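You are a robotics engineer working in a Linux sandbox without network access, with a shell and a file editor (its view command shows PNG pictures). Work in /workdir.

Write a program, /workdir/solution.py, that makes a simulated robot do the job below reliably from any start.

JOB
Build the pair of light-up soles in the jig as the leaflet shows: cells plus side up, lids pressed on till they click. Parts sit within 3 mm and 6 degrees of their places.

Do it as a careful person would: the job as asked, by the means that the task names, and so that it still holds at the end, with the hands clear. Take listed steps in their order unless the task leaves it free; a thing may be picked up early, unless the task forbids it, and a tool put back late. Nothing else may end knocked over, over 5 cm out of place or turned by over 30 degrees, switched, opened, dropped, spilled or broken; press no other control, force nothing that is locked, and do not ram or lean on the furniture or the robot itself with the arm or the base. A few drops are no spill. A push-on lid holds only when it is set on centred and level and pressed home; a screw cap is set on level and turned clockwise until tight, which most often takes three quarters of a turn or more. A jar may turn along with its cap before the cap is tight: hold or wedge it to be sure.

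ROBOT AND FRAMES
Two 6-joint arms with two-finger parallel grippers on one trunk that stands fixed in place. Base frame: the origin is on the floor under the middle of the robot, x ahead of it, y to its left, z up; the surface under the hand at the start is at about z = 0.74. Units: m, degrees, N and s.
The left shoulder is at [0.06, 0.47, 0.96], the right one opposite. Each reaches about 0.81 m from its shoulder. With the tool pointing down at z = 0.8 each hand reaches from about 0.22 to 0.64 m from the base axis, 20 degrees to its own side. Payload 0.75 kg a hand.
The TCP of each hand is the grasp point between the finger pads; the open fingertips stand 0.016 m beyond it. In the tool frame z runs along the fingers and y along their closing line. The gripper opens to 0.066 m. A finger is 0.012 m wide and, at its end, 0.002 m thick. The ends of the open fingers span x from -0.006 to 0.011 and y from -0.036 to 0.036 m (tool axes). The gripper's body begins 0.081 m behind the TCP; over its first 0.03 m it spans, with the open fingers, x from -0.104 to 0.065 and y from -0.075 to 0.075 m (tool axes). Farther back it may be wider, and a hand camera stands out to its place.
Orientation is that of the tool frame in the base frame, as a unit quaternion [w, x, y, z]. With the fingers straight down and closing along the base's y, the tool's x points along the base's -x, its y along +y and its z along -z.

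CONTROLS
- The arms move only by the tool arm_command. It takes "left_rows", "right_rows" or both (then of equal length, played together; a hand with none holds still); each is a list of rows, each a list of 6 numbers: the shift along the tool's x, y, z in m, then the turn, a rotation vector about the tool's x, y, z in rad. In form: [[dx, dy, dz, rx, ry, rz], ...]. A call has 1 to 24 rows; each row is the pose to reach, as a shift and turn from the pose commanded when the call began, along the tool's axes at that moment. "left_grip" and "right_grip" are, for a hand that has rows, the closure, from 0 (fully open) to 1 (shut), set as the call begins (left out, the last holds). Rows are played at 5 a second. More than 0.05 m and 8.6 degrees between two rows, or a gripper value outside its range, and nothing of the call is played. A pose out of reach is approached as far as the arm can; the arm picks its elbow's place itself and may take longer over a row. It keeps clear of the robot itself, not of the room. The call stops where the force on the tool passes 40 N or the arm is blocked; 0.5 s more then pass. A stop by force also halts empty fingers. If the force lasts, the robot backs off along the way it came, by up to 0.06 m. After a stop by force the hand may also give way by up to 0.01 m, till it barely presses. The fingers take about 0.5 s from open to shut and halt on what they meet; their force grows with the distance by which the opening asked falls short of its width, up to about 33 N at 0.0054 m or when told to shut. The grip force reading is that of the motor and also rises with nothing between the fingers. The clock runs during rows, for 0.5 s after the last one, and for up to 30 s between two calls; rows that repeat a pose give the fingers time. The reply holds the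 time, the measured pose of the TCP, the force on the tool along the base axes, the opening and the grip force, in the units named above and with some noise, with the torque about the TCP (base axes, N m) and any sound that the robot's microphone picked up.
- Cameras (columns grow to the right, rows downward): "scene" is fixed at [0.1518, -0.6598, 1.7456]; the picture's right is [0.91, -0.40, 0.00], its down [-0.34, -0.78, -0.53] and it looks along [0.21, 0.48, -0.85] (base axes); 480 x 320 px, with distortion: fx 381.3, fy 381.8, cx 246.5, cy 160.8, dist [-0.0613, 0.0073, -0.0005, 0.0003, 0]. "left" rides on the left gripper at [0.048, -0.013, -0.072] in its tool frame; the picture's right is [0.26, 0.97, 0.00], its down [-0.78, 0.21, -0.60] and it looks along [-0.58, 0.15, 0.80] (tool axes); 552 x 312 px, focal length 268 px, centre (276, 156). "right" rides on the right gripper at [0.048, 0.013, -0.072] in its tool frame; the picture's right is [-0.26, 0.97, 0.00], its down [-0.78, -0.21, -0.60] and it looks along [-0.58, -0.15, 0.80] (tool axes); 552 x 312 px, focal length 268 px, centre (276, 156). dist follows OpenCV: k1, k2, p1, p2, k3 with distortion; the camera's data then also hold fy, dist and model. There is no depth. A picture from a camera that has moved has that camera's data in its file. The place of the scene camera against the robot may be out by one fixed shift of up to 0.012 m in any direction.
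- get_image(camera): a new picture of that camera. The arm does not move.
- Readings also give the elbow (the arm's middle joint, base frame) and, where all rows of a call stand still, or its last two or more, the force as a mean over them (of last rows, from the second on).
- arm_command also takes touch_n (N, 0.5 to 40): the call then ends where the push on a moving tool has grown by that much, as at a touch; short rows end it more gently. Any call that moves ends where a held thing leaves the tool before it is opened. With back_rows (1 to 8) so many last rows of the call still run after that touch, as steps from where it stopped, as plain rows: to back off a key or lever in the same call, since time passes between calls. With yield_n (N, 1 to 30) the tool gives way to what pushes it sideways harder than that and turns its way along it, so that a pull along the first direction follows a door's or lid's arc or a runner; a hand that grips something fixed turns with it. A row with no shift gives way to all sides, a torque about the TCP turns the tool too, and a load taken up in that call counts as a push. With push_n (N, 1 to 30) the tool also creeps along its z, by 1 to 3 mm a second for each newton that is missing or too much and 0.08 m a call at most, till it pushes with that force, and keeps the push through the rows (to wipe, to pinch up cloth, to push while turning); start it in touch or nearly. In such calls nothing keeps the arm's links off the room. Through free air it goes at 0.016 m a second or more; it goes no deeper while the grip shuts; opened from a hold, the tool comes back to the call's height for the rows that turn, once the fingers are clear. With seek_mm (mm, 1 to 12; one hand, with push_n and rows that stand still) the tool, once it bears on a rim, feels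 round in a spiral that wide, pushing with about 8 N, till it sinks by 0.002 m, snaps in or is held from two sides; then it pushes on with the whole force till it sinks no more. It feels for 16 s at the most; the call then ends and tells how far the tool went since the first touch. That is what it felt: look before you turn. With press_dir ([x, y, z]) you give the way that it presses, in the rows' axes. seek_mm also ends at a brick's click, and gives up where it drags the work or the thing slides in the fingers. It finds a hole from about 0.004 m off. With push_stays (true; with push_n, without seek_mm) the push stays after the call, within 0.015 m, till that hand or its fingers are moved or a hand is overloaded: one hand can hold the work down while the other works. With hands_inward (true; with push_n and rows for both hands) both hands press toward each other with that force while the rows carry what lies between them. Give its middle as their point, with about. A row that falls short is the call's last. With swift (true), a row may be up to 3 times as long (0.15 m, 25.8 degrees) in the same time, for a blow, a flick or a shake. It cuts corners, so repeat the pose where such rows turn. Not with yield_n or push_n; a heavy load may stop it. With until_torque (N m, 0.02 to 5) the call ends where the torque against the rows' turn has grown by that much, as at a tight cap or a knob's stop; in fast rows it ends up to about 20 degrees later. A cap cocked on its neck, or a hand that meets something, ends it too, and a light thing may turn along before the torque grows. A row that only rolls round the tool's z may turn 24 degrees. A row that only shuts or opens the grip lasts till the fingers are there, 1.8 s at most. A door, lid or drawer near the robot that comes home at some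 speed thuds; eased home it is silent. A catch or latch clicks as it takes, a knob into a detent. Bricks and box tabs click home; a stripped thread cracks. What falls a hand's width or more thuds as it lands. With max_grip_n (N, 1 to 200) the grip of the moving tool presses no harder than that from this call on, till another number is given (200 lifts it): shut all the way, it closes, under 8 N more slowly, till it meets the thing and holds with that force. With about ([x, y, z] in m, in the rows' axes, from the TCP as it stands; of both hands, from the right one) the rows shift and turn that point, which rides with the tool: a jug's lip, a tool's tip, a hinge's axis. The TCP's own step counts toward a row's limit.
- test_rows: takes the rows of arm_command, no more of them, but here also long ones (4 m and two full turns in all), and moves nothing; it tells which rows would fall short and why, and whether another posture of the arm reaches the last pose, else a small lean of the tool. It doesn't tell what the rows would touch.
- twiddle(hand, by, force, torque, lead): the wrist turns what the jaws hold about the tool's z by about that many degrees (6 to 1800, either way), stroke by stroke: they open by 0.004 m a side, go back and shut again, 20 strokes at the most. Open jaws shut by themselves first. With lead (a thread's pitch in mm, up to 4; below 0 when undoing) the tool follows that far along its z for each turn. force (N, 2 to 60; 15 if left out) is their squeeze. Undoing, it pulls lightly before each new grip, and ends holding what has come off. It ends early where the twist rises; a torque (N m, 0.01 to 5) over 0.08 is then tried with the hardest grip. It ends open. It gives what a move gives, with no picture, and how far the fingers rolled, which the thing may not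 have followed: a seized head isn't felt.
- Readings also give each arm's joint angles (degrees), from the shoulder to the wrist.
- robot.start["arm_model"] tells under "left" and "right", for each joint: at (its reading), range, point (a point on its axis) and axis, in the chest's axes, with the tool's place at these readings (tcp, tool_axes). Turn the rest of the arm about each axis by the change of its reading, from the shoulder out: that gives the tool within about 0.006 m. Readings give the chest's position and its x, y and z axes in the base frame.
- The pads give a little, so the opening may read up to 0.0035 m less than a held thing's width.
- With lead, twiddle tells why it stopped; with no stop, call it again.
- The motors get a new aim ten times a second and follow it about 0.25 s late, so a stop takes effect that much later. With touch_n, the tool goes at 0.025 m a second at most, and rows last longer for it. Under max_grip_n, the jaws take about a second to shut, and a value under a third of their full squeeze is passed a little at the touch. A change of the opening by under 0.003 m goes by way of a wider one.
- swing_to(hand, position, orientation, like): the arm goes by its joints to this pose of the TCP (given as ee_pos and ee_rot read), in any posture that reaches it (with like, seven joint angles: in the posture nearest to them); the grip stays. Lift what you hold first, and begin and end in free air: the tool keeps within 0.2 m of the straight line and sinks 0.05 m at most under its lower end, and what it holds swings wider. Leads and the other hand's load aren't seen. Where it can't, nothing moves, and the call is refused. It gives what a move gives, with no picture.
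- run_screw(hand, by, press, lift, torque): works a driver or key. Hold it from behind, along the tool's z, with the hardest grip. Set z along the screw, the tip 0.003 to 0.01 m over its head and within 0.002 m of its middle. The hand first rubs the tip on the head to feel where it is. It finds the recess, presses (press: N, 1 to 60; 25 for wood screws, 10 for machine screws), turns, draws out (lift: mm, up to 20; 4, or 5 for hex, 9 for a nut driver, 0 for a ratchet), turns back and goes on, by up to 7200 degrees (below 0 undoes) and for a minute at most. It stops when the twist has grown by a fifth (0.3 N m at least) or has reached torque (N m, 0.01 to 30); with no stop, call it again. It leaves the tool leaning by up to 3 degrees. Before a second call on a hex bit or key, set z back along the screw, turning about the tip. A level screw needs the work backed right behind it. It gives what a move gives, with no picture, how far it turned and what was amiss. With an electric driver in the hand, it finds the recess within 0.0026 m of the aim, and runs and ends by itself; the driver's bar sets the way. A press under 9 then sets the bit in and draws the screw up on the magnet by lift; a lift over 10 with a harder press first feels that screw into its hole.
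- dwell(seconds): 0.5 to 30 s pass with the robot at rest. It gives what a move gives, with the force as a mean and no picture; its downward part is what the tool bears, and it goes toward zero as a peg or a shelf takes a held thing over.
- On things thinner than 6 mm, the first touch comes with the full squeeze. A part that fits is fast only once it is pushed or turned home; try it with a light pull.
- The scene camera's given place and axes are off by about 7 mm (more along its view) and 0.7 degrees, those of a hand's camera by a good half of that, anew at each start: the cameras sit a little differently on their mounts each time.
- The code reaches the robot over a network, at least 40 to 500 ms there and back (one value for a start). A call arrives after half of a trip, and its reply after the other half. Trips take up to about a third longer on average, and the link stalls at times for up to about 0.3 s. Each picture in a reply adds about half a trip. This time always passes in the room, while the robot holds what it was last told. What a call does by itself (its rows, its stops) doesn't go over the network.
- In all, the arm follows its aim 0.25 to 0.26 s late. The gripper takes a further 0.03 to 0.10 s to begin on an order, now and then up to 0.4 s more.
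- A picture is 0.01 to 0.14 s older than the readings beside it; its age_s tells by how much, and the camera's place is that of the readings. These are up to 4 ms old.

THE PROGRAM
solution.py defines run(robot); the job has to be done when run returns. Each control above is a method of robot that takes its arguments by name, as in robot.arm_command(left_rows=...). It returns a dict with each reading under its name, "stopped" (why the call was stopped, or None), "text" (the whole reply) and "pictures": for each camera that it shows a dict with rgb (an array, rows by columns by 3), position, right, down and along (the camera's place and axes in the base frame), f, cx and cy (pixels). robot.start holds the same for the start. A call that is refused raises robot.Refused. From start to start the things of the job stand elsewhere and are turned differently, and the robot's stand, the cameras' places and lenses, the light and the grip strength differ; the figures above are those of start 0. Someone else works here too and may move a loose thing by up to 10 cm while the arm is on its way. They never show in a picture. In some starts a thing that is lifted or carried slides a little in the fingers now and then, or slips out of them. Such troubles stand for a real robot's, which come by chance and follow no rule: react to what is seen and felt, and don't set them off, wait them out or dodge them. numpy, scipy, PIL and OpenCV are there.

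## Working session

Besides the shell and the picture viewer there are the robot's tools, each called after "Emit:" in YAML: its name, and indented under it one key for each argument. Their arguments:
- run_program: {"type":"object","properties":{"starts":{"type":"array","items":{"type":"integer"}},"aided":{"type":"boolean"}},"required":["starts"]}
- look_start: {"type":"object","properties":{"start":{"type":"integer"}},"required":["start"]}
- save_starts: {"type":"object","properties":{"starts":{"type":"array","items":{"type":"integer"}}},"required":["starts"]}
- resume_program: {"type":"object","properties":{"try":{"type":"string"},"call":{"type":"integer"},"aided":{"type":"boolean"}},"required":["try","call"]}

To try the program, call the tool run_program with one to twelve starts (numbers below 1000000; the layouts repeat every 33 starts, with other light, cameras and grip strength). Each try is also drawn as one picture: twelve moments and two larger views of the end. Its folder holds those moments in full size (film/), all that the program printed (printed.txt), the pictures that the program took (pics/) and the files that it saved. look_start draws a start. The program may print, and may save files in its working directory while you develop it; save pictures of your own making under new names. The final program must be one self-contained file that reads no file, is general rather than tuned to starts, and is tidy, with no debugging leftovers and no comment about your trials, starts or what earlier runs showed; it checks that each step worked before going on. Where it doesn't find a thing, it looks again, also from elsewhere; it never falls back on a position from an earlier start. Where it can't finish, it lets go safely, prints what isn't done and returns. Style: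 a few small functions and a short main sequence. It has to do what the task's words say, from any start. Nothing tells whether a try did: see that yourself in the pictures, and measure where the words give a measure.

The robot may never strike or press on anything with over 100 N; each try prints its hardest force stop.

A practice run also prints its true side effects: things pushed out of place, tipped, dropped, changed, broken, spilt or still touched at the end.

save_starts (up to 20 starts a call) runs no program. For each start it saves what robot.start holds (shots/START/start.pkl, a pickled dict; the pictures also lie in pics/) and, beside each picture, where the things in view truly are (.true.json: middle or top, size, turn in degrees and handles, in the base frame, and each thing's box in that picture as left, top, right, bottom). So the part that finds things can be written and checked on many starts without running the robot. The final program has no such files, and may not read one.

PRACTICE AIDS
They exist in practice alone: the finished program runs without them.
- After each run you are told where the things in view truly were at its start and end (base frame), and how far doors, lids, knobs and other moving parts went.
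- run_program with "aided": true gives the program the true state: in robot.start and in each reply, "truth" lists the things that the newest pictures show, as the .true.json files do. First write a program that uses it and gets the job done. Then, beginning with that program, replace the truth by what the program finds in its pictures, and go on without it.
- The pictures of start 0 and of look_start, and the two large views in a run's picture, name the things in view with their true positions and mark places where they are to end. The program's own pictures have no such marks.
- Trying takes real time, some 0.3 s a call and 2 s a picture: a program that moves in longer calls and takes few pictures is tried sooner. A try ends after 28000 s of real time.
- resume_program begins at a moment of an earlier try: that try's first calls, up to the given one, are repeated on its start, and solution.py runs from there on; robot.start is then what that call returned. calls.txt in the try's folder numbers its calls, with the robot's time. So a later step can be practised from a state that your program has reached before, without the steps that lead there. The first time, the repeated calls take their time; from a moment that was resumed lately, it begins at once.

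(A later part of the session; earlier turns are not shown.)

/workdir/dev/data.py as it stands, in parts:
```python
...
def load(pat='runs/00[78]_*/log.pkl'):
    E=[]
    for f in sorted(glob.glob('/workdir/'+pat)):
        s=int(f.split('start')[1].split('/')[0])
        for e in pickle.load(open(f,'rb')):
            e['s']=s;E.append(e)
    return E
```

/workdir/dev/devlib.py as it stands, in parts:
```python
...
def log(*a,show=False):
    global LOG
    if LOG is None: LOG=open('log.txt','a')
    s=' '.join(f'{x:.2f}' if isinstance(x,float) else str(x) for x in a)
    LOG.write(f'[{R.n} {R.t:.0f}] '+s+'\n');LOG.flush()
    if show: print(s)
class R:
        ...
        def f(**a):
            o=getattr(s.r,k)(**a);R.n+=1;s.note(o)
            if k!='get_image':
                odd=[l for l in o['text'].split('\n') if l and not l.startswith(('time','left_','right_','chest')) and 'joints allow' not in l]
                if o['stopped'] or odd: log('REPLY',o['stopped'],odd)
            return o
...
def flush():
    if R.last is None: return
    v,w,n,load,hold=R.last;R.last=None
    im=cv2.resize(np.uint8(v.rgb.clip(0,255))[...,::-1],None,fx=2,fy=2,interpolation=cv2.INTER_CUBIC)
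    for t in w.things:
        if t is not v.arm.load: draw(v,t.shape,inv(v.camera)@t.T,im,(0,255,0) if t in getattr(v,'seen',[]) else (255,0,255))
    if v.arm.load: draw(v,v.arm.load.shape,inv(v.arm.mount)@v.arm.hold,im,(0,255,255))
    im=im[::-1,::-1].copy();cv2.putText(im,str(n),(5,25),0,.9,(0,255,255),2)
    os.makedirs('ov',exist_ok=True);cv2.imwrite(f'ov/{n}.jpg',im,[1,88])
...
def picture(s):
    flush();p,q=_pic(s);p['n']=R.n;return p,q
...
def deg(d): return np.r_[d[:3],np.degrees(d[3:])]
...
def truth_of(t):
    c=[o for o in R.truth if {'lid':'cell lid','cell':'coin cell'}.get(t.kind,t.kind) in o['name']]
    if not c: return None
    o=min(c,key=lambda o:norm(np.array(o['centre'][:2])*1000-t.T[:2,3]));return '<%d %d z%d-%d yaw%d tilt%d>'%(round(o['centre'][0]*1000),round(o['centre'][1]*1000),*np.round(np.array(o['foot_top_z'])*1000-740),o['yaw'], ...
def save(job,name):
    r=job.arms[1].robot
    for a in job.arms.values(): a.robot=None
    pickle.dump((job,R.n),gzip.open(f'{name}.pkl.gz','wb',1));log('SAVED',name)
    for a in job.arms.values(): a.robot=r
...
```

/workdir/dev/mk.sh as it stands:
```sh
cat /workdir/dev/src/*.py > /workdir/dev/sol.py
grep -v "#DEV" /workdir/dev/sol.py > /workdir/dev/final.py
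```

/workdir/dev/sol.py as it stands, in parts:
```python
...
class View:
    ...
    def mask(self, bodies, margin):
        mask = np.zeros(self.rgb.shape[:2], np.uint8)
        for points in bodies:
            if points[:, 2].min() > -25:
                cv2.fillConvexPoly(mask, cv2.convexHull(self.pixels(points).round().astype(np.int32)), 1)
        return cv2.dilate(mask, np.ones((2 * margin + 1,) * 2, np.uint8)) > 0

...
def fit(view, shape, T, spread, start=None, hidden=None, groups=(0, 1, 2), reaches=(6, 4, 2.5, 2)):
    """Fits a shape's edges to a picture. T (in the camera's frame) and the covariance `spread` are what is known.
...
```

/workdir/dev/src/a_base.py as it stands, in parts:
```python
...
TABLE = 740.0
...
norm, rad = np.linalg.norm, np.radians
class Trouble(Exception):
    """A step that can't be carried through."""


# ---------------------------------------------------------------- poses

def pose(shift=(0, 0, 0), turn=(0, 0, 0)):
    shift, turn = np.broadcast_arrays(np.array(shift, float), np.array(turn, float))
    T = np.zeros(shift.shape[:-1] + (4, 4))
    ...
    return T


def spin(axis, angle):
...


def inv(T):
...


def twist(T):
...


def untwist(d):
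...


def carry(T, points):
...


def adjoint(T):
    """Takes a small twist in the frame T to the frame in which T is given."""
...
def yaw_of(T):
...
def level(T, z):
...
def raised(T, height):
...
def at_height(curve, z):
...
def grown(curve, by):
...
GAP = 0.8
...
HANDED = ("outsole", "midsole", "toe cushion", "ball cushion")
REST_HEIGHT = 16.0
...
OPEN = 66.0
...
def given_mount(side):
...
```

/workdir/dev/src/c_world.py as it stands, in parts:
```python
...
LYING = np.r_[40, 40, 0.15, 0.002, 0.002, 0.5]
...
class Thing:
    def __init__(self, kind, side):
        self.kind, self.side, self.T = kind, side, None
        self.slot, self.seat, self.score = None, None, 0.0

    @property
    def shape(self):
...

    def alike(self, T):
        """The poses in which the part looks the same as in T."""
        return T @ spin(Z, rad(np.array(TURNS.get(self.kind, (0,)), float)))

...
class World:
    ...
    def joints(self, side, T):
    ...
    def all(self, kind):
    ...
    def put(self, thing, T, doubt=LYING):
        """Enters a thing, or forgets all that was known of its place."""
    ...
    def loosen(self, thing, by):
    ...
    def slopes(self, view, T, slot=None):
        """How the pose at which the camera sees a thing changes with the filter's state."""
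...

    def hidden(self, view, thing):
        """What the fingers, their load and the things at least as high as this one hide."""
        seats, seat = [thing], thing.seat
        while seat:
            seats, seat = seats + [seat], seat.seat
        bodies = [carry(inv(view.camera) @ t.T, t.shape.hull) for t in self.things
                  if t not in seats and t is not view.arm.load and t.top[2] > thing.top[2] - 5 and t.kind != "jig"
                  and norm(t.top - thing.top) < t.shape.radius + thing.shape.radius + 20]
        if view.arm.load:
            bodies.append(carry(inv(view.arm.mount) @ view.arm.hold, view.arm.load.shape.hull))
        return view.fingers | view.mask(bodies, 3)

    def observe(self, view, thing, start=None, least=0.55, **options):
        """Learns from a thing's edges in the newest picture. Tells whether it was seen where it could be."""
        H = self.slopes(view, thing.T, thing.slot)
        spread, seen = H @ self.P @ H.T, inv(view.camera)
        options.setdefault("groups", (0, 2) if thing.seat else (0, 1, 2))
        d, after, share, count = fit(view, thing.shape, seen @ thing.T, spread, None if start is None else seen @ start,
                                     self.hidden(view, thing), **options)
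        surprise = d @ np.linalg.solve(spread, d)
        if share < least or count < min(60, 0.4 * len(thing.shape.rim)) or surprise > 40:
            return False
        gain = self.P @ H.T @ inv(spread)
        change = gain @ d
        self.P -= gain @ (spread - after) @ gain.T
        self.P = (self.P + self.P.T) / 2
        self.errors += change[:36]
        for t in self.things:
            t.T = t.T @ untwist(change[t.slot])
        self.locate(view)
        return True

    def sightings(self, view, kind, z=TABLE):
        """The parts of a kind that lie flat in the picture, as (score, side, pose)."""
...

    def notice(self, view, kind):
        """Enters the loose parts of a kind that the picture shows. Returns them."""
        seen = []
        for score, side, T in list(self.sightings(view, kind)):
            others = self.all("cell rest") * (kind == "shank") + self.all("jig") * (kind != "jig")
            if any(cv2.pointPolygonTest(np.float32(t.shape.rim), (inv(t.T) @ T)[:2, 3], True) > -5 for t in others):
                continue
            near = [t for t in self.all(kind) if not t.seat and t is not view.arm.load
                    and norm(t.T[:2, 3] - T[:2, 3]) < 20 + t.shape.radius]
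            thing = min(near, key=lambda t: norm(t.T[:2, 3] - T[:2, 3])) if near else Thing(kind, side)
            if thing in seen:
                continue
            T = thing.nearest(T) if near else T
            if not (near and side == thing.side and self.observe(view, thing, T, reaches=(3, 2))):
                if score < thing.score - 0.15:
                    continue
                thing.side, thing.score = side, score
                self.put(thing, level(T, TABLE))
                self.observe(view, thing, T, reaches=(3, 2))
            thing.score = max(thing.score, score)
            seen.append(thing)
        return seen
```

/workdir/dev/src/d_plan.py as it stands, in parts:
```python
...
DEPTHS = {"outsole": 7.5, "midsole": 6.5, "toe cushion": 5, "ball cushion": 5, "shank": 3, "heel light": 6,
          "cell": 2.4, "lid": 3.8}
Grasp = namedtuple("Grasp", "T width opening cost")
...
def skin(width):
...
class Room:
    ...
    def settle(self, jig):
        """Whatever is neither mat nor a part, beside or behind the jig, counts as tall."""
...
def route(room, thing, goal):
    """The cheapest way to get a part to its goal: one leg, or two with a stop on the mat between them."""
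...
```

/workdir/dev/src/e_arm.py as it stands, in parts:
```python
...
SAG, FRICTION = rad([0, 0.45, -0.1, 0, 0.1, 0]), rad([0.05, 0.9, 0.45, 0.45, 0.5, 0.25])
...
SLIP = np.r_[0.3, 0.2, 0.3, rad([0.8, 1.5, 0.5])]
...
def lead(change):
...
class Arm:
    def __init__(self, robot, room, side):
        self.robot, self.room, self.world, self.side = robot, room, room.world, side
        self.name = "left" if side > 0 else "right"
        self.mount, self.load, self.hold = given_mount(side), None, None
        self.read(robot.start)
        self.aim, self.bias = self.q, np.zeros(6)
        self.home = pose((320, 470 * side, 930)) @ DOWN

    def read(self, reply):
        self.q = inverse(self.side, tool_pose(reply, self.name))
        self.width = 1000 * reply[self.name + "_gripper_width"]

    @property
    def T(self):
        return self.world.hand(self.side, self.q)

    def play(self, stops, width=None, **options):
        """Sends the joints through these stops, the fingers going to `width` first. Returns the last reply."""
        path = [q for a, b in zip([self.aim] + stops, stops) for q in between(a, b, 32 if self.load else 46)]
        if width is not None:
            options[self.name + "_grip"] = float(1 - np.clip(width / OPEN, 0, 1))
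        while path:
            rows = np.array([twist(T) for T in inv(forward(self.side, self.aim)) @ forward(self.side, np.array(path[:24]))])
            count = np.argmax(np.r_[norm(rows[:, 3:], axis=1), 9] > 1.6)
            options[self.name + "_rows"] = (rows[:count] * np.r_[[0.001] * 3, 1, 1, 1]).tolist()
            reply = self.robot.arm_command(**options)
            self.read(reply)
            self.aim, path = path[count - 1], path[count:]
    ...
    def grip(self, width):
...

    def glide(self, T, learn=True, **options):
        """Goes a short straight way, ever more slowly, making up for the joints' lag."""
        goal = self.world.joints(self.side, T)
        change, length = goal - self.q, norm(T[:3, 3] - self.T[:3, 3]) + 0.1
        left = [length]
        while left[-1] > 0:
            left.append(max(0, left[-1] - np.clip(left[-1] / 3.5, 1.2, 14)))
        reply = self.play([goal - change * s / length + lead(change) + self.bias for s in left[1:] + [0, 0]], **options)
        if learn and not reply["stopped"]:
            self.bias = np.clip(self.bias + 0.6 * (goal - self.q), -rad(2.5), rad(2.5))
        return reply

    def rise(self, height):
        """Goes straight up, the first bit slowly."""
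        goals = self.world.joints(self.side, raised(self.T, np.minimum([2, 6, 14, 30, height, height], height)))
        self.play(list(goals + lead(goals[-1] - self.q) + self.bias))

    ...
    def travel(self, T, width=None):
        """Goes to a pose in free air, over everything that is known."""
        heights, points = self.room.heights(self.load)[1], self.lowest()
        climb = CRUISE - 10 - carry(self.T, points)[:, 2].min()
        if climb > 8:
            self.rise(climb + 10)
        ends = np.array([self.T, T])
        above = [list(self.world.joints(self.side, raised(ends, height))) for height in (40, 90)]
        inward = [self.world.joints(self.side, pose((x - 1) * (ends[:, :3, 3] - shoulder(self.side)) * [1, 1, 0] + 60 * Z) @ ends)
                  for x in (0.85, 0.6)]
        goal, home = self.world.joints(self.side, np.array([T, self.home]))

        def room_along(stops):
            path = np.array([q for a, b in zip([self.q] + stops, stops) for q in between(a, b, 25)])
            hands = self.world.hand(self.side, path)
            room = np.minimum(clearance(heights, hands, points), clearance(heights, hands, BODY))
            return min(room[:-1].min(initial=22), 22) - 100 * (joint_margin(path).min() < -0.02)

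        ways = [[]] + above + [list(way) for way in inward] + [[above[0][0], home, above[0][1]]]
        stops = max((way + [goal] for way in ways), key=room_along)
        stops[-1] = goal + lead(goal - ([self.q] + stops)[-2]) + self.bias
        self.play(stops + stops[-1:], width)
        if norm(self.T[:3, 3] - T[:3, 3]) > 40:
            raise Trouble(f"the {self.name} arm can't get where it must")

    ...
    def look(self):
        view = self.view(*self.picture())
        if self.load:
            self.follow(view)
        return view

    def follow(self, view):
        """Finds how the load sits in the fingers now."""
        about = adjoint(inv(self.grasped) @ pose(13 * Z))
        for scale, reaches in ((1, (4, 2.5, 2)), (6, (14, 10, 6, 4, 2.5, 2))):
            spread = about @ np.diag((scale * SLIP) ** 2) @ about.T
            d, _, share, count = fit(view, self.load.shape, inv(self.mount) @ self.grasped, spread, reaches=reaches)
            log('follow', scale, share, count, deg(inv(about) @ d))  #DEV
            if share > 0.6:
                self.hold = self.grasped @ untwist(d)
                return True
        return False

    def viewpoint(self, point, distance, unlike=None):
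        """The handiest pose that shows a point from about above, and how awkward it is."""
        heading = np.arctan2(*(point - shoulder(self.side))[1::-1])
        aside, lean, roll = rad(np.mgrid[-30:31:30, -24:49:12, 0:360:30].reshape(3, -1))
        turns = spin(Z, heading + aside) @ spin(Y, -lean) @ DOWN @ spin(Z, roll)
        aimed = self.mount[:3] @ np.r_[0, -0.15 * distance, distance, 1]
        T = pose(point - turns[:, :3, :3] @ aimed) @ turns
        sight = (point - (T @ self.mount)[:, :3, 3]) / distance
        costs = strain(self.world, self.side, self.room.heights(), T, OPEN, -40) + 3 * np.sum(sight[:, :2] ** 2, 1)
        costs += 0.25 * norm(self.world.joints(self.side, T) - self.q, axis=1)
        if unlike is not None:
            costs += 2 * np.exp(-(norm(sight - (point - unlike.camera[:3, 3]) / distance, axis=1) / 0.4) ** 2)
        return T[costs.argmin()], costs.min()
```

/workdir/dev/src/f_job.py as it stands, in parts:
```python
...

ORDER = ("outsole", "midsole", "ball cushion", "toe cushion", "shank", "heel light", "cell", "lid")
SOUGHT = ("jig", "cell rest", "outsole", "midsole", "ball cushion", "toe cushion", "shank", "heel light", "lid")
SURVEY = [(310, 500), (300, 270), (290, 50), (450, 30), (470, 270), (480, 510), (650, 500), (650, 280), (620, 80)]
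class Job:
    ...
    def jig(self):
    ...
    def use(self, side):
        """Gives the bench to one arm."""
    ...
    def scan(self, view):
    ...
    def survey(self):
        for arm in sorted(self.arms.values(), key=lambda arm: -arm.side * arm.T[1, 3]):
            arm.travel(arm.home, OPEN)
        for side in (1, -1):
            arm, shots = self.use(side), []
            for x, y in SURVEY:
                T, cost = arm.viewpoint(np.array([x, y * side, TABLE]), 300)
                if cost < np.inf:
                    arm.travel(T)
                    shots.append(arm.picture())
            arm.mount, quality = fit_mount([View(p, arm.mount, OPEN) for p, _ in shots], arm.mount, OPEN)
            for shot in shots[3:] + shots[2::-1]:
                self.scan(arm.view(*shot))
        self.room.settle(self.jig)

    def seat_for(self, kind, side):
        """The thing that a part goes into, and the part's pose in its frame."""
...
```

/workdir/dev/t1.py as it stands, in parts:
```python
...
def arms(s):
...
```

View /workdir/v/a.png

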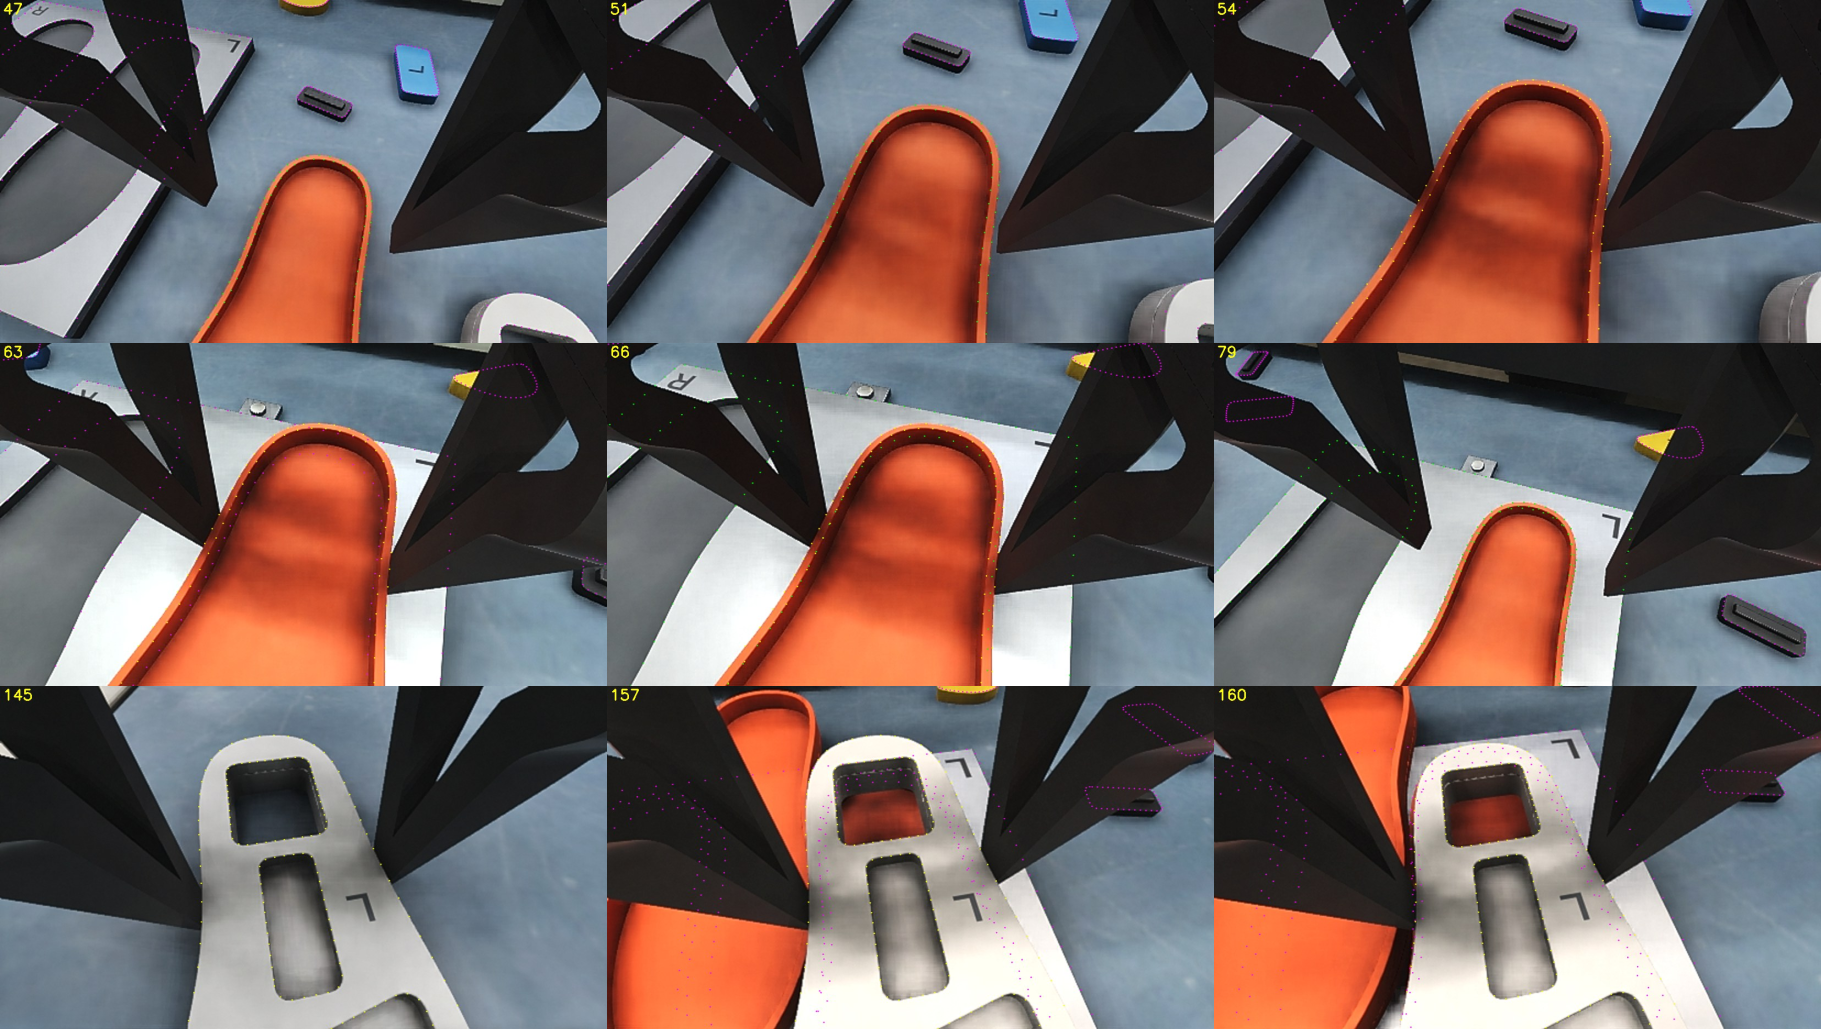

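```bash
cd /workdir && python3 - <<'EOF'
p='dev/src/c_world.py';s=open(p).read()
a=s.index('    def hidden(');b=s.index('        gain = self.P @ H.T')
s=s[:a]+'''    def hidden(self, view, thing, T):
        """What the fingers, their load, the things at least as high as this one and the rim of its seat hide."""
        seen, top = inv(view.camera), T[2, 3] + thing.shape.height
        bodies = [carry(seen @ t.T, t.shape.hull) for t in self.things
                  if t not in thing.stack() and t is not view.arm.load and t.top[2] > top - 5 and t.kind != "jig"
                  and norm(t.top - T[:3, 3]) < t.shape.radius + thing.shape.radius + 30]
        if view.arm.load:
            bodies.append(carry(inv(view.arm.mount) @ view.arm.hold, view.arm.load.shape.hull))
        hidden = view.fingers | view.mask(bodies, 3)
        if thing.seat and top < thing.seat.top[2] - 0.8:
            opening = at_height(grown(thing.shape.rim, GAP - 0.4), thing.seat.shape.height - thing.local[2, 3])
            hidden |= ~view.mask([carry(seen @ thing.goal, opening)], 0)
        return hidden

    def observe(self, view, thing, start=None, enough=0.4, **options):
        """Learns from a thing's edges in the newest picture. Tells whether it was seen where it could be."""
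        H = self.slopes(view, thing.T, thing.slot)
        spread, seen = H @ self.P @ H.T, inv(view.camera)
        blur = view.f * np.sqrt(np.trace(spread[:3, :3])) / norm(thing.top - view.camera[:3, 3])
        options.setdefault("reaches", np.geomspace(np.clip(3 * blur, 4, 15), 2, 4 + 2 * (blur > 2.5)))
        options.setdefault("groups", (0, 2) if thing.seat else (0, 1, 2))
        start = thing.T if start is None else start
        d, after, share, count = fit(view, thing.shape, seen @ thing.T, spread, seen @ start,
                                     self.hidden(view, thing, start), **options)
        surprise = d @ np.linalg.solve(spread, d)
        view.notes = getattr(view, "notes", "") + f" {thing.kind}:{share:.2f}/{count}/{surprise:.0f}" * (count > 0)  #DEV
        if share < 0.55 or count < enough * min(150, len(thing.shape.rim)) or surprise > 40:
            return False
'''+s[b:]
s=s.replace('''        self.slot, self.seat, self.score = None, None, 0.0
''','''        self.slot, self.seat, self.local, self.score = None, None, None, 0.0
''')
s=s.replace('''    def alike(self, T):''','''    @property
    def goal(self):
        return self.seat.T @ self.local

    def stack(self):
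        return [self] + (self.seat.stack() if self.seat else [])

    def alike(self, T):''')
s=s.replace('''    def notice(self, view, kind):''','''    def notice(self, view, kind, z=TABLE):''').replace("list(self.sightings(view, kind))","list(self.sightings(view, kind, z))").replace("self.put(thing, level(T, TABLE))","self.put(thing, level(T, z))")
open(p,'w').write(s)

p='dev/src/e_arm.py';s=open(p).read()
a=s.index('    def follow(');b=s.index('    def viewpoint(')
s=s[:a]+'''    def follow(self, view):
        """Finds how the load sits in the fingers now."""
        about, fits = adjoint(inv(self.grasped) @ pose(13 * Z)), []
        for scale, reaches in ((1, (4, 2.5, 2)), (6, (7, 4, 2.5, 2)), (12, (16, 11, 7, 4, 2.5, 2))):
            spread = about @ np.diag((scale * SLIP) ** 2) @ about.T
            d, _, share, _ = fit(view, self.load.shape, inv(self.mount) @ self.grasped, spread, reaches=reaches)
            fits.append((share - 0.012 * scale, scale, d))
        share, scale, d = max(fits, key=lambda f: f[0])
        log('follow', scale, [round(f[0], 2) for f in fits], deg(inv(about) @ d))  #DEV
        if share < 0.45:
            return False
        self.hold = self.grasped @ untwist(d)
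        if scale > 1:
            self.grasped = self.hold
        return True

'''+s[b:]
s=s.replace('''        if self.load:
            self.follow(view)
''','''        if self.load and not self.follow(view):
            raise Slipped
''')
s=s.replace("self.mount, self.load, self.hold = given_mount(side), None, None","self.mount, self.load, self.hold, self.grasped = given_mount(side), None, None, None")
open(p,'w').write(s)
p='dev/src/a_base.py';s=open(p).read()
s=s.replace('''through."""
''','''through."""


class Slipped(Exception):
    """The part is no longer in the fingers as it was."""
''',1)
open(p,'w').write(s)
p='dev/src/f_job.py';s=open(p).read()
s=s.replace("9.8))","7.8))")
s=s.replace('''        self.room.settle(self.jig)
''','''        for rest in self.world.all("cell rest"):
            self.world.put(Thing("cell", 1), raised(rest.T, REST_HEIGHT), np.r_[1.5, 1.5, LYING[2:]])
''')
s+='''
    def loose(self, kind, side):
        return [t for t in self.world.all(kind) if not t.seat and (t.side == side or kind not in HANDED)]

    def search(self, kind, side, near):
        """Looks for a part, from the place where it was last seen outward."""
        spots = sorted(([x, y * s, TABLE] for x, y in SURVEY for s in (1, -1)), key=lambda p: norm(p - near))
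        view = None
        for point in np.array([near, near] + spots):
            arm = self.use(min(self.arms, key=lambda s: self.arms[s].viewpoint(point, 290)[1] + (self.arms[s] is not self.busy)))
            T, cost = arm.viewpoint(point, 290, view)
            if cost < np.inf:
                arm.travel(T, OPEN)
                view = arm.look()
                if set(self.scan(view)) & set(self.loose(kind, side)):
                    return
        raise Trouble(f"no {kind} is to be found")

    def look(self, arm):
        """A picture, which is also tied to the jig and to what lies in it."""
        view = arm.look()
        covered = [t.seat for t in self.world.all("midsole")]
        for thing in self.world.things:
            if thing is self.jig or thing.seat and thing.shape.holes and thing not in covered:
                self.world.observe(view, thing, enough=0.12)
        return view

    def pick(self, arm, thing, grasp):
        """Takes hold of a part and lifts it. Tells whether that worked."""
        def above(height):
            return raised(thing.T @ grasp.T, height)

        def in_sight():
            return self.world.observe(self.look(arm), thing)

        arm.travel(above(60), grasp.opening)
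        if not in_sight():
            return False
        arm.glide(above(28))
        for _ in range(5):
            if not in_sight():
                return False
            arm.glide(above(0), sure=False)
            miss = (arm.T - above(0)) @ [3, 0, 16, 1]
            log('miss', miss[:3] @ arm.T[:3, :3], miss[2])  #DEV
            if -1.3 < miss[2] < 1.3 and abs(miss[:3] @ arm.T[:3, 0]) < 2.5:
                break
            arm.rise(26)
        arm.grip(0)
        self.world.loosen(thing, 2)
        view = self.look(arm)
        log('width', arm.width, grasp.width, truth_of(thing))  #DEV
        if abs(arm.width - grasp.width) > 1.5 + grasp.width / 10 or not self.world.observe(view, thing):
            arm.grip(grasp.opening)
            return False
        arm.load, thing.seat = thing, None
        arm.hold = arm.grasped = inv(view.hand) @ thing.T
        arm.rise(55)
        arm.look()
        return True

    def let_go(self, arm, T, doubt):
        thing, arm.load = arm.load, None
        arm.grip(arm.width + 8)
        self.world.put(thing, T, doubt)
        arm.rise(55)

    def set_down(self, arm, spot):
        for height in (50, 24, 0):
            (arm.travel if height > 40 else arm.glide)(raised(spot, height) @ inv(arm.hold))
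            self.look(arm)
        self.let_go(arm, level(arm.T @ arm.hold, TABLE), np.r_[2, 2, LYING[2:5], 0.04])
'''
open(p,'w').write(s)
p='dev/src/e_arm.py';s=open(p).read()
a=s.index('    def glide(');b=s.index('    def rise(')
s=s[:a]+'''    def slope(self, T, rest=2):
        """Stops for a short straight way that is taken ever more slowly, making up for the joints' lag."""
        goal = self.world.joints(self.side, T)
        change, length = goal - self.q, norm(T[:3, 3] - self.T[:3, 3]) + 0.1
        left = [length]
        while left[-1] > 0:
            left.append(max(0, left[-1] - np.clip(left[-1] / 3.5, 1.2, 14)))
        return [goal - change * s / length + lead(change) + self.bias for s in left[1:] + [0] * rest]

    def glide(self, T, sure=True):
        """Goes down to a pose and learns the lag, unless it may have met something on the way."""
        self.play(self.slope(T))
        if sure or self.T[2, 3] < T[2, 3] + 3:
            self.bias = np.clip(self.bias + self.gain * (self.world.joints(self.side, T) - self.q), -rad(2.5), rad(2.5))
            self.gain = self.gain / (1 + self.gain) + 0.05

'''+s[b:]
s=s.replace("self.aim, self.bias = self.q, np.zeros(6)","self.aim, self.bias, self.gain = self.q, np.zeros(6), 1")
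s=s.replace("        self.play(stops + stops[-1:], width)\n","        self.play(stops + stops[-1:], width)\n        self.gain = 0.8\n")
open(p,'w').write(s)
p='dev/src/d_plan.py';s=open(p).read()
s=s.replace('"cell": 2.4','"cell": 3')
open(p,'w').write(s)
p='dev/devlib.py';s=open(p).read()
s=s.replace("R.last=None\n    im=","R.last=None\n    if getattr(v,'notes',''): log('pic',n,v.notes)\n    im=")
open(p,'w').write(s)
EOF
cat > dev/exp2.py <<'EOF'
from devlib import *
def off(arm,G): return deg(twist(inv(G)@arm.T@arm.hold))
def path(arm,poses,n):
    "Cartesian waypoints with friction lead"
    qs=[arm.q]+[arm.world.joints(arm.side,T) for T in poses];out=[]
    for a,b,k in zip(qs,qs[1:],n):
        out+=[a+(b-a)*t+lead(b-a)+arm.bias for t in np.arange(1,k+1)/k]
    return out
def low_corner(thing,arm,G):
    k=thing.kind;H=inv(arm.hold)
    if 'sole' in k: return np.array([0,-1,0.]),6
    if k in('cell','lid'): u=H[:3,0]*[1,1,0];return -u/norm(u),12
    if k=='toe cushion': return np.array([.55*thing.side,-.83,0]),10
    if k=='ball cushion': return np.array([.6*thing.side,-.8,0]),10
    if k=='shank': return np.array([.85,.53,0]),12
    return np.array([.707,.707,0]),8
def attempt(job,arm,thing,G,depth,lift,m,e):
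    "e: injected error"
    W=lambda T:pose(np.r_[e,0])@T@inv(arm.hold)
    if m=='peck':
        arm.glide(W(raised(G,max(lift-1.5,depth-6))),sure=False)
        if lift<depth-5: arm.play(arm.slope(W(raised(G,lift-1.5)))) if off(arm,G)[2]<depth-2.5 else None
    if m=='seek':
        arm.glide(W(raised(G,depth+1)))
        d=arm.T[:3,:3].T@-Z
        o=arm.robot.arm_command(**{arm.name+'_rows':[[0]*6]*3},push_n=8,seek_mm=4,press_dir=d.tolist());arm.read(o);arm.aim=arm.q
    if m=='wiggle':
        z=depth-3.5;S=arm.slope(W(raised(G,z)),0);q0=arm.world.joints(arm.side,W(raised(G,z)))
        J=np.array([(arm.world.joints(arm.side,pose(v)@W(raised(G,z)))-q0) for v in (X,Y)])
        n=20;t=np.arange(1,n+1)/n;r=4.5*np.sin(np.pi*t**1.3)**.7;a=t*2*np.pi*3;D=np.c_[r*np.cos(a),r*np.sin(a)]@J
        D[:,5]+=np.sin(np.pi*t)*np.sin(a*1.6)*min(rad(3),2/thing.shape.radius)
        L=.6*FRICTION*np.tanh(np.diff(np.r_[D[:1]*0,D],axis=0)/rad(.2))*[1,0,0,1,1,1]
        down=arm.world.joints(arm.side,W(raised(G,min(z,lift)-1.5)))-q0
        arm.play(S);arm.play(list(S[-1]+D+L+np.outer(t**2,down))+[S[-1]+down]*2)
    if m=='tilt':
        u,al=low_corner(thing,arm,G);rim=thing.shape.rim;p=np.r_[rim[(rim@u[:2]).argmax()],0]
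        if thing.kind=='lid': p*=.8
        P=lambda t,s,z:W(G@pose(p+s*u+z*Z)@spin(np.cross(Z,u),rad(al*t))@pose(-p))
        arm.play(path(arm,[P(1,-3,depth+22)],[4]));arm.glide(P(1,-3,depth+9));job.look(arm)
        z=depth-4.5
        arm.glide(P(1,-3,z),sure=False);a=off(arm,G)
        arm.play(path(arm,[P(1,3,z-1),P(0,2,min(z,lift)-1.5),P(0,2,min(z,lift)-2)],[5,10,2]))
def trials(job,arm,thing,seat,local,rng,plan):
    w=job.world;G=lambda h=0:raised(seat.T@local,h)
    depth=seat.shape.height-local[2,3]
    arm.travel(G(depth+50)@inv(arm.hold));job.look(arm)
    for i,m in enumerate(plan+['peck','wiggle','tilt']*3):
        arm.glide(G(depth+22)@inv(arm.hold));job.look(arm)
        tips=carry(G()@inv(arm.hold),skin(arm.width));lift=max(0,seat.top[2]-tips[:,2].min())
        e=rng.normal(0,.4,2);t0=R.t
        attempt(job,arm,thing,G(),depth,lift,m,e)
        for t in seat.stack()[:-1]: w.loosen(t,.4)
        job.look(arm);c=off(arm,G())
        hi=(carry(inv(G())@arm.T@arm.hold,at_height(thing.shape.rim,0))[:,2]).max()
        ok=hi<depth-min(2,(depth-lift)/2)
        log('TRIAL',thing.kind,m,'OK' if ok else 'no','hi %.1f depth %.1f lift %.1f'%(hi,depth,lift),c,truth_of(thing),'t%.0f'%(R.t-t0))
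        if i>=len(plan)-1 and (ok or thing.kind=='cell'): break
        arm.rise(depth+40-c[2]);job.look(arm)
    thing.seat,thing.local=seat,local
    job.let_go(arm,G(),np.r_[.6,.6,.3,.003,.003,.6/thing.shape.radius])
    v=job.look(arm);log('AFTER',thing.kind,w.observe(v,thing),deg(twist(inv(G())@thing.T)),truth_of(thing),G()[:3,3])
def do(job,kind,side,rng,plan):
    w=job.world;seat,local=job.seat_for(kind,side);near=job.jig.T[:3,3]
    for _ in range(6):
        if not job.loose(kind,side): job.search(kind,side,near)
        thing=max(job.loose(kind,side),key=lambda t:t.T[1,3]*side);thing.side=side;near=level(thing.T,TABLE)[:3,3]
        job.room.settle(job.jig)
        leg=route(job.room,thing,seat.T@local)[0];log('LEG',kind,side,leg.side,leg.last,leg.grasp.width,np.degrees(np.arcsin(leg.grasp.T[2,0])))
        arm=job.use(leg.side)
        if not job.pick(arm,thing,leg.grasp):
            w.things.remove(thing);job.search(kind,side,near);continue
        if not leg.last: job.set_down(arm,leg.target);continue
        return trials(job,arm,thing,seat,local@spin(Z,yaw_of(inv(seat.T@local)@leg.target)),rng,plan)
def main(robot,plan):
    job=Job(R(robot));job.survey();save(job,'survey');rng=np.random.default_rng(1)
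    for kind in ORDER:
        for side in (1,-1):
            try: do(job,kind,side,rng,plan(kind))
            finally: flush()
            save(job,f'{kind}{side}'.replace(' ',''))
EOF
cat > solution.py <<'EOF'
import sys; sys.path.insert(0,'/workdir/dev')
from exp2 import *
def run(robot): main(robot,lambda k:['peck','wiggle','tilt','seek'] if k!='cell' else ['tilt'])
EOF
sed -i 's/^        return seen\n    def notice//' dev/src/c_world.py; sh dev/mk.sh; python3 -c "
import sys;sys.path.insert(0,'dev')
from exp2 import *"
```

```text
(no output)
```

Emit:
run_program:
  starts: [1,12]
  aided: true

```text
start 1: the program crashed; ended at 727 s after 410 calls; force stops 1, the hardest at 41 N; side effects: none; picture: runs/015_start1/film.png
truly, at the start (base frame, m): left outsole middle [0.41, 0.323, 0.747], turned -90.0 degrees; left midsole middle [0.463, -0.187, 0.749], turned -90.0 degrees; left ball cushion middle [0.511, 0.461, 0.744], turned -90.0 degrees; left toe cushion middle [0.257, -0.081, 0.744], turned -85.0 degrees; shank middle [0.372, 0.441, 0.744], turned 162.0 degrees; heel light middle [0.341, 0.502, 0.748], turned 100.0 degrees; coin cell middle [0.668, 0.472, 0.758], turned -70.0 degrees; right outsole middle [0.425, -0.049, 0.747], turned -93.0 degrees; right midsole middle [0.629, 0.57, 0.749], turned 77.0 degrees; right ball cushion middle [0.365, -0.311, 0.744], turned -150.0 degrees; right toe cushion middle [0.256, 0.055, 0.744], turned 157.0 degrees; shank middle [0.53, -0.297, 0.744], turned -68.0 degrees; heel light middle [0.266, -0.141, 0.748], turned 79.0 degrees; coin cell middle [0.61, -0.288, 0.758], turned -85.0 degrees; cell lid middle [0.267, 0.484, 0.745], turned -72.0 degrees; cell lid middle [0.615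, -0.209, 0.745], turned -169.0 degrees
truly, at the end (base frame, m): left outsole middle [0.435, 0.178, 0.755], turned -90.0 degrees; left midsole middle [0.435, 0.178, 0.761], turned -90.0 degrees; left ball cushion middle [0.465, 0.178, 0.768], turned -90.0 degrees; left toe cushion middle [0.257, -0.081, 0.744], turned -85.0 degrees; coin cell middle [0.668, 0.472, 0.758], turned -70.0 degrees; right outsole middle [0.436, 0.072, 0.757], turned -90.0 degrees; right midsole middle [0.629, 0.57, 0.749], turned 77.0 degrees; right ball cushion middle [0.365, -0.311, 0.744], turned -150.0 degrees; right toe cushion middle [0.256, 0.055, 0.744], turned 157.0 degrees; shank middle [0.53, -0.297, 0.744], turned -68.0 degrees; heel light middle [0.266, -0.141, 0.748], turned 79.0 degrees; coin cell middle [0.61, -0.288, 0.758], turned -85.0 degrees; cell lid middle [0.615, -0.209, 0.745], turned -169.0 degrees; sole leaflet middle [0.775, 0.11, 0.873], turned -90.0 degrees; cell rest middle [0.668, 0.472, 0.748], turned -70.0 degrees; cell rest middle [0.61, -0.288, 0.748], turned -85.0 degrees
Traceback (most recent call last):
  File "solution.py", line 3, in run
    def run(robot): main(robot,lambda k:['peck','wiggle','tilt','seek'] if k!='cell' else ['tilt'])
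                    ~~~~^^^^^^^^^^^^^^^^^^^^^^^^^^^^^^^^^^^^^^^^^^^^^^^^^^^^^^^^^^^^^^^^^^^^^^^^^^^
  File "/workdir/dev/exp2.py", line 78, in main
    try: do(job,kind,side,rng,plan(kind))
         ~~^^^^^^^^^^^^^^^^^^^^^^^^^^^^^^
  File "/workdir/dev/exp2.py", line 63, in do
    w=job.world;seat,local=job.seat_for(kind,side);near=job.jig.T[:3,3]
                           ~~~~~~~~~~~~^^^^^^^^^^^
  File "/workdir/dev/sol.py", line 1011, in seat_for
    return fitted("midsole"), pose((*np.multiply(POCKETS[kind][0], [side, 1]), 12.5 * (kind != "heel light")))
           ~~~~~~^^^^^^^^^^^
  File "/workdir/dev/sol.py", line 1004, in fitted
    return next(t for t in self.world.all(kind) if t.seat and t.side == side)
StopIteration

start 12: the program crashed; ended at 303 s after 161 calls; force stops 1, the hardest at 40 N; side effects: none; picture: runs/015_start12/film.png
truly, at the start (base frame, m): left outsole middle [0.532, 0.261, 0.747], turned 92.0 degrees; left midsole middle [0.459, -0.201, 0.749], turned -92.0 degrees; left ball cushion middle [0.676, 0.271, 0.744], turned -127.0 degrees; left toe cushion middle [0.291, -0.278, 0.744], turned 59.0 degrees; shank middle [0.289, 0.178, 0.744], turned -10.0 degrees; heel light middle [0.534, 0.566, 0.748], turned -163.0 degrees; coin cell middle [0.712, 0.398, 0.758], turned -110.0 degrees; right outsole middle [0.506, -0.098, 0.747], turned -91.0 degrees; right midsole middle [0.577, 0.408, 0.749], turned -91.0 degrees; right ball cushion middle [0.293, -0.127, 0.744], turned -129.0 degrees; right toe cushion middle [0.433, 0.414, 0.744], turned 31.0 degrees; shank middle [0.3, -0.022, 0.744], turned -79.0 degrees; heel light middle [0.494, -0.378, 0.748], turned -141.0 degrees; coin cell middle [0.575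, -0.306, 0.758], turned -118.0 degrees; cell lid middle [0.399, 0.338, 0.745], turned 153.0 degrees; cell lid middle [0.671, -0.212, 0.745], turned -32.0 degrees
truly, at the end (base frame, m): left outsole middle [0.485, 0.128, 0.755], turned -90.0 degrees; left midsole middle [0.496, 0.125, 0.771], turned -83.0 degrees; left ball cushion middle [0.676, 0.271, 0.744], turned -127.0 degrees; left toe cushion middle [0.291, -0.278, 0.744], turned 59.0 degrees; shank middle [0.289, 0.178, 0.744], turned -10.0 degrees; heel light middle [0.534, 0.566, 0.748], turned -163.0 degrees; coin cell middle [0.712, 0.398, 0.758], turned -110.0 degrees; right outsole middle [0.485, 0.023, 0.755], turned -90.0 degrees; right midsole middle [0.577, 0.408, 0.749], turned -91.0 degrees; right ball cushion middle [0.293, -0.127, 0.744], turned -129.0 degrees; right toe cushion middle [0.433, 0.414, 0.744], turned 31.0 degrees; shank middle [0.3, -0.022, 0.744], turned -79.0 degrees; cell lid middle [0.399, 0.338, 0.745], turned 153.0 degrees; cell rest middle [0.712, 0.398, 0.748], turned -110.0 degrees; sole leaflet middle [0.824, 0.075, 0.873], turned -90.0 degrees
Traceback (most recent call last):
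  File "solution.py", line 3, in run
    def run(robot): main(robot,lambda k:['peck','wiggle','tilt','seek'] if k!='cell' else ['tilt'])
                    ~~~~^^^^^^^^^^^^^^^^^^^^^^^^^^^^^^^^^^^^^^^^^^^^^^^^^^^^^^^^^^^^^^^^^^^^^^^^^^^
  File "/workdir/dev/exp2.py", line 78, in main
    try: do(job,kind,side,rng,plan(kind))
         ~~^^^^^^^^^^^^^^^^^^^^^^^^^^^^^^
  File "/workdir/dev/exp2.py", line 73, in do
    return trials(job,arm,thing,seat,local@spin(Z,yaw_of(inv(seat.T@local)@leg.target)),rng,plan)
  File "/workdir/dev/exp2.py", line 48, in trials
    arm.glide(G(depth+22)@inv(arm.hold));job.look(arm)
                                         ~~~~~~~~^^^^^
  File "/workdir/dev/sol.py", line 1033, in look
    view = arm.look()
  File "/workdir/dev/sol.py", line 921, in look
    raise Slipped
sol.Slipped
```

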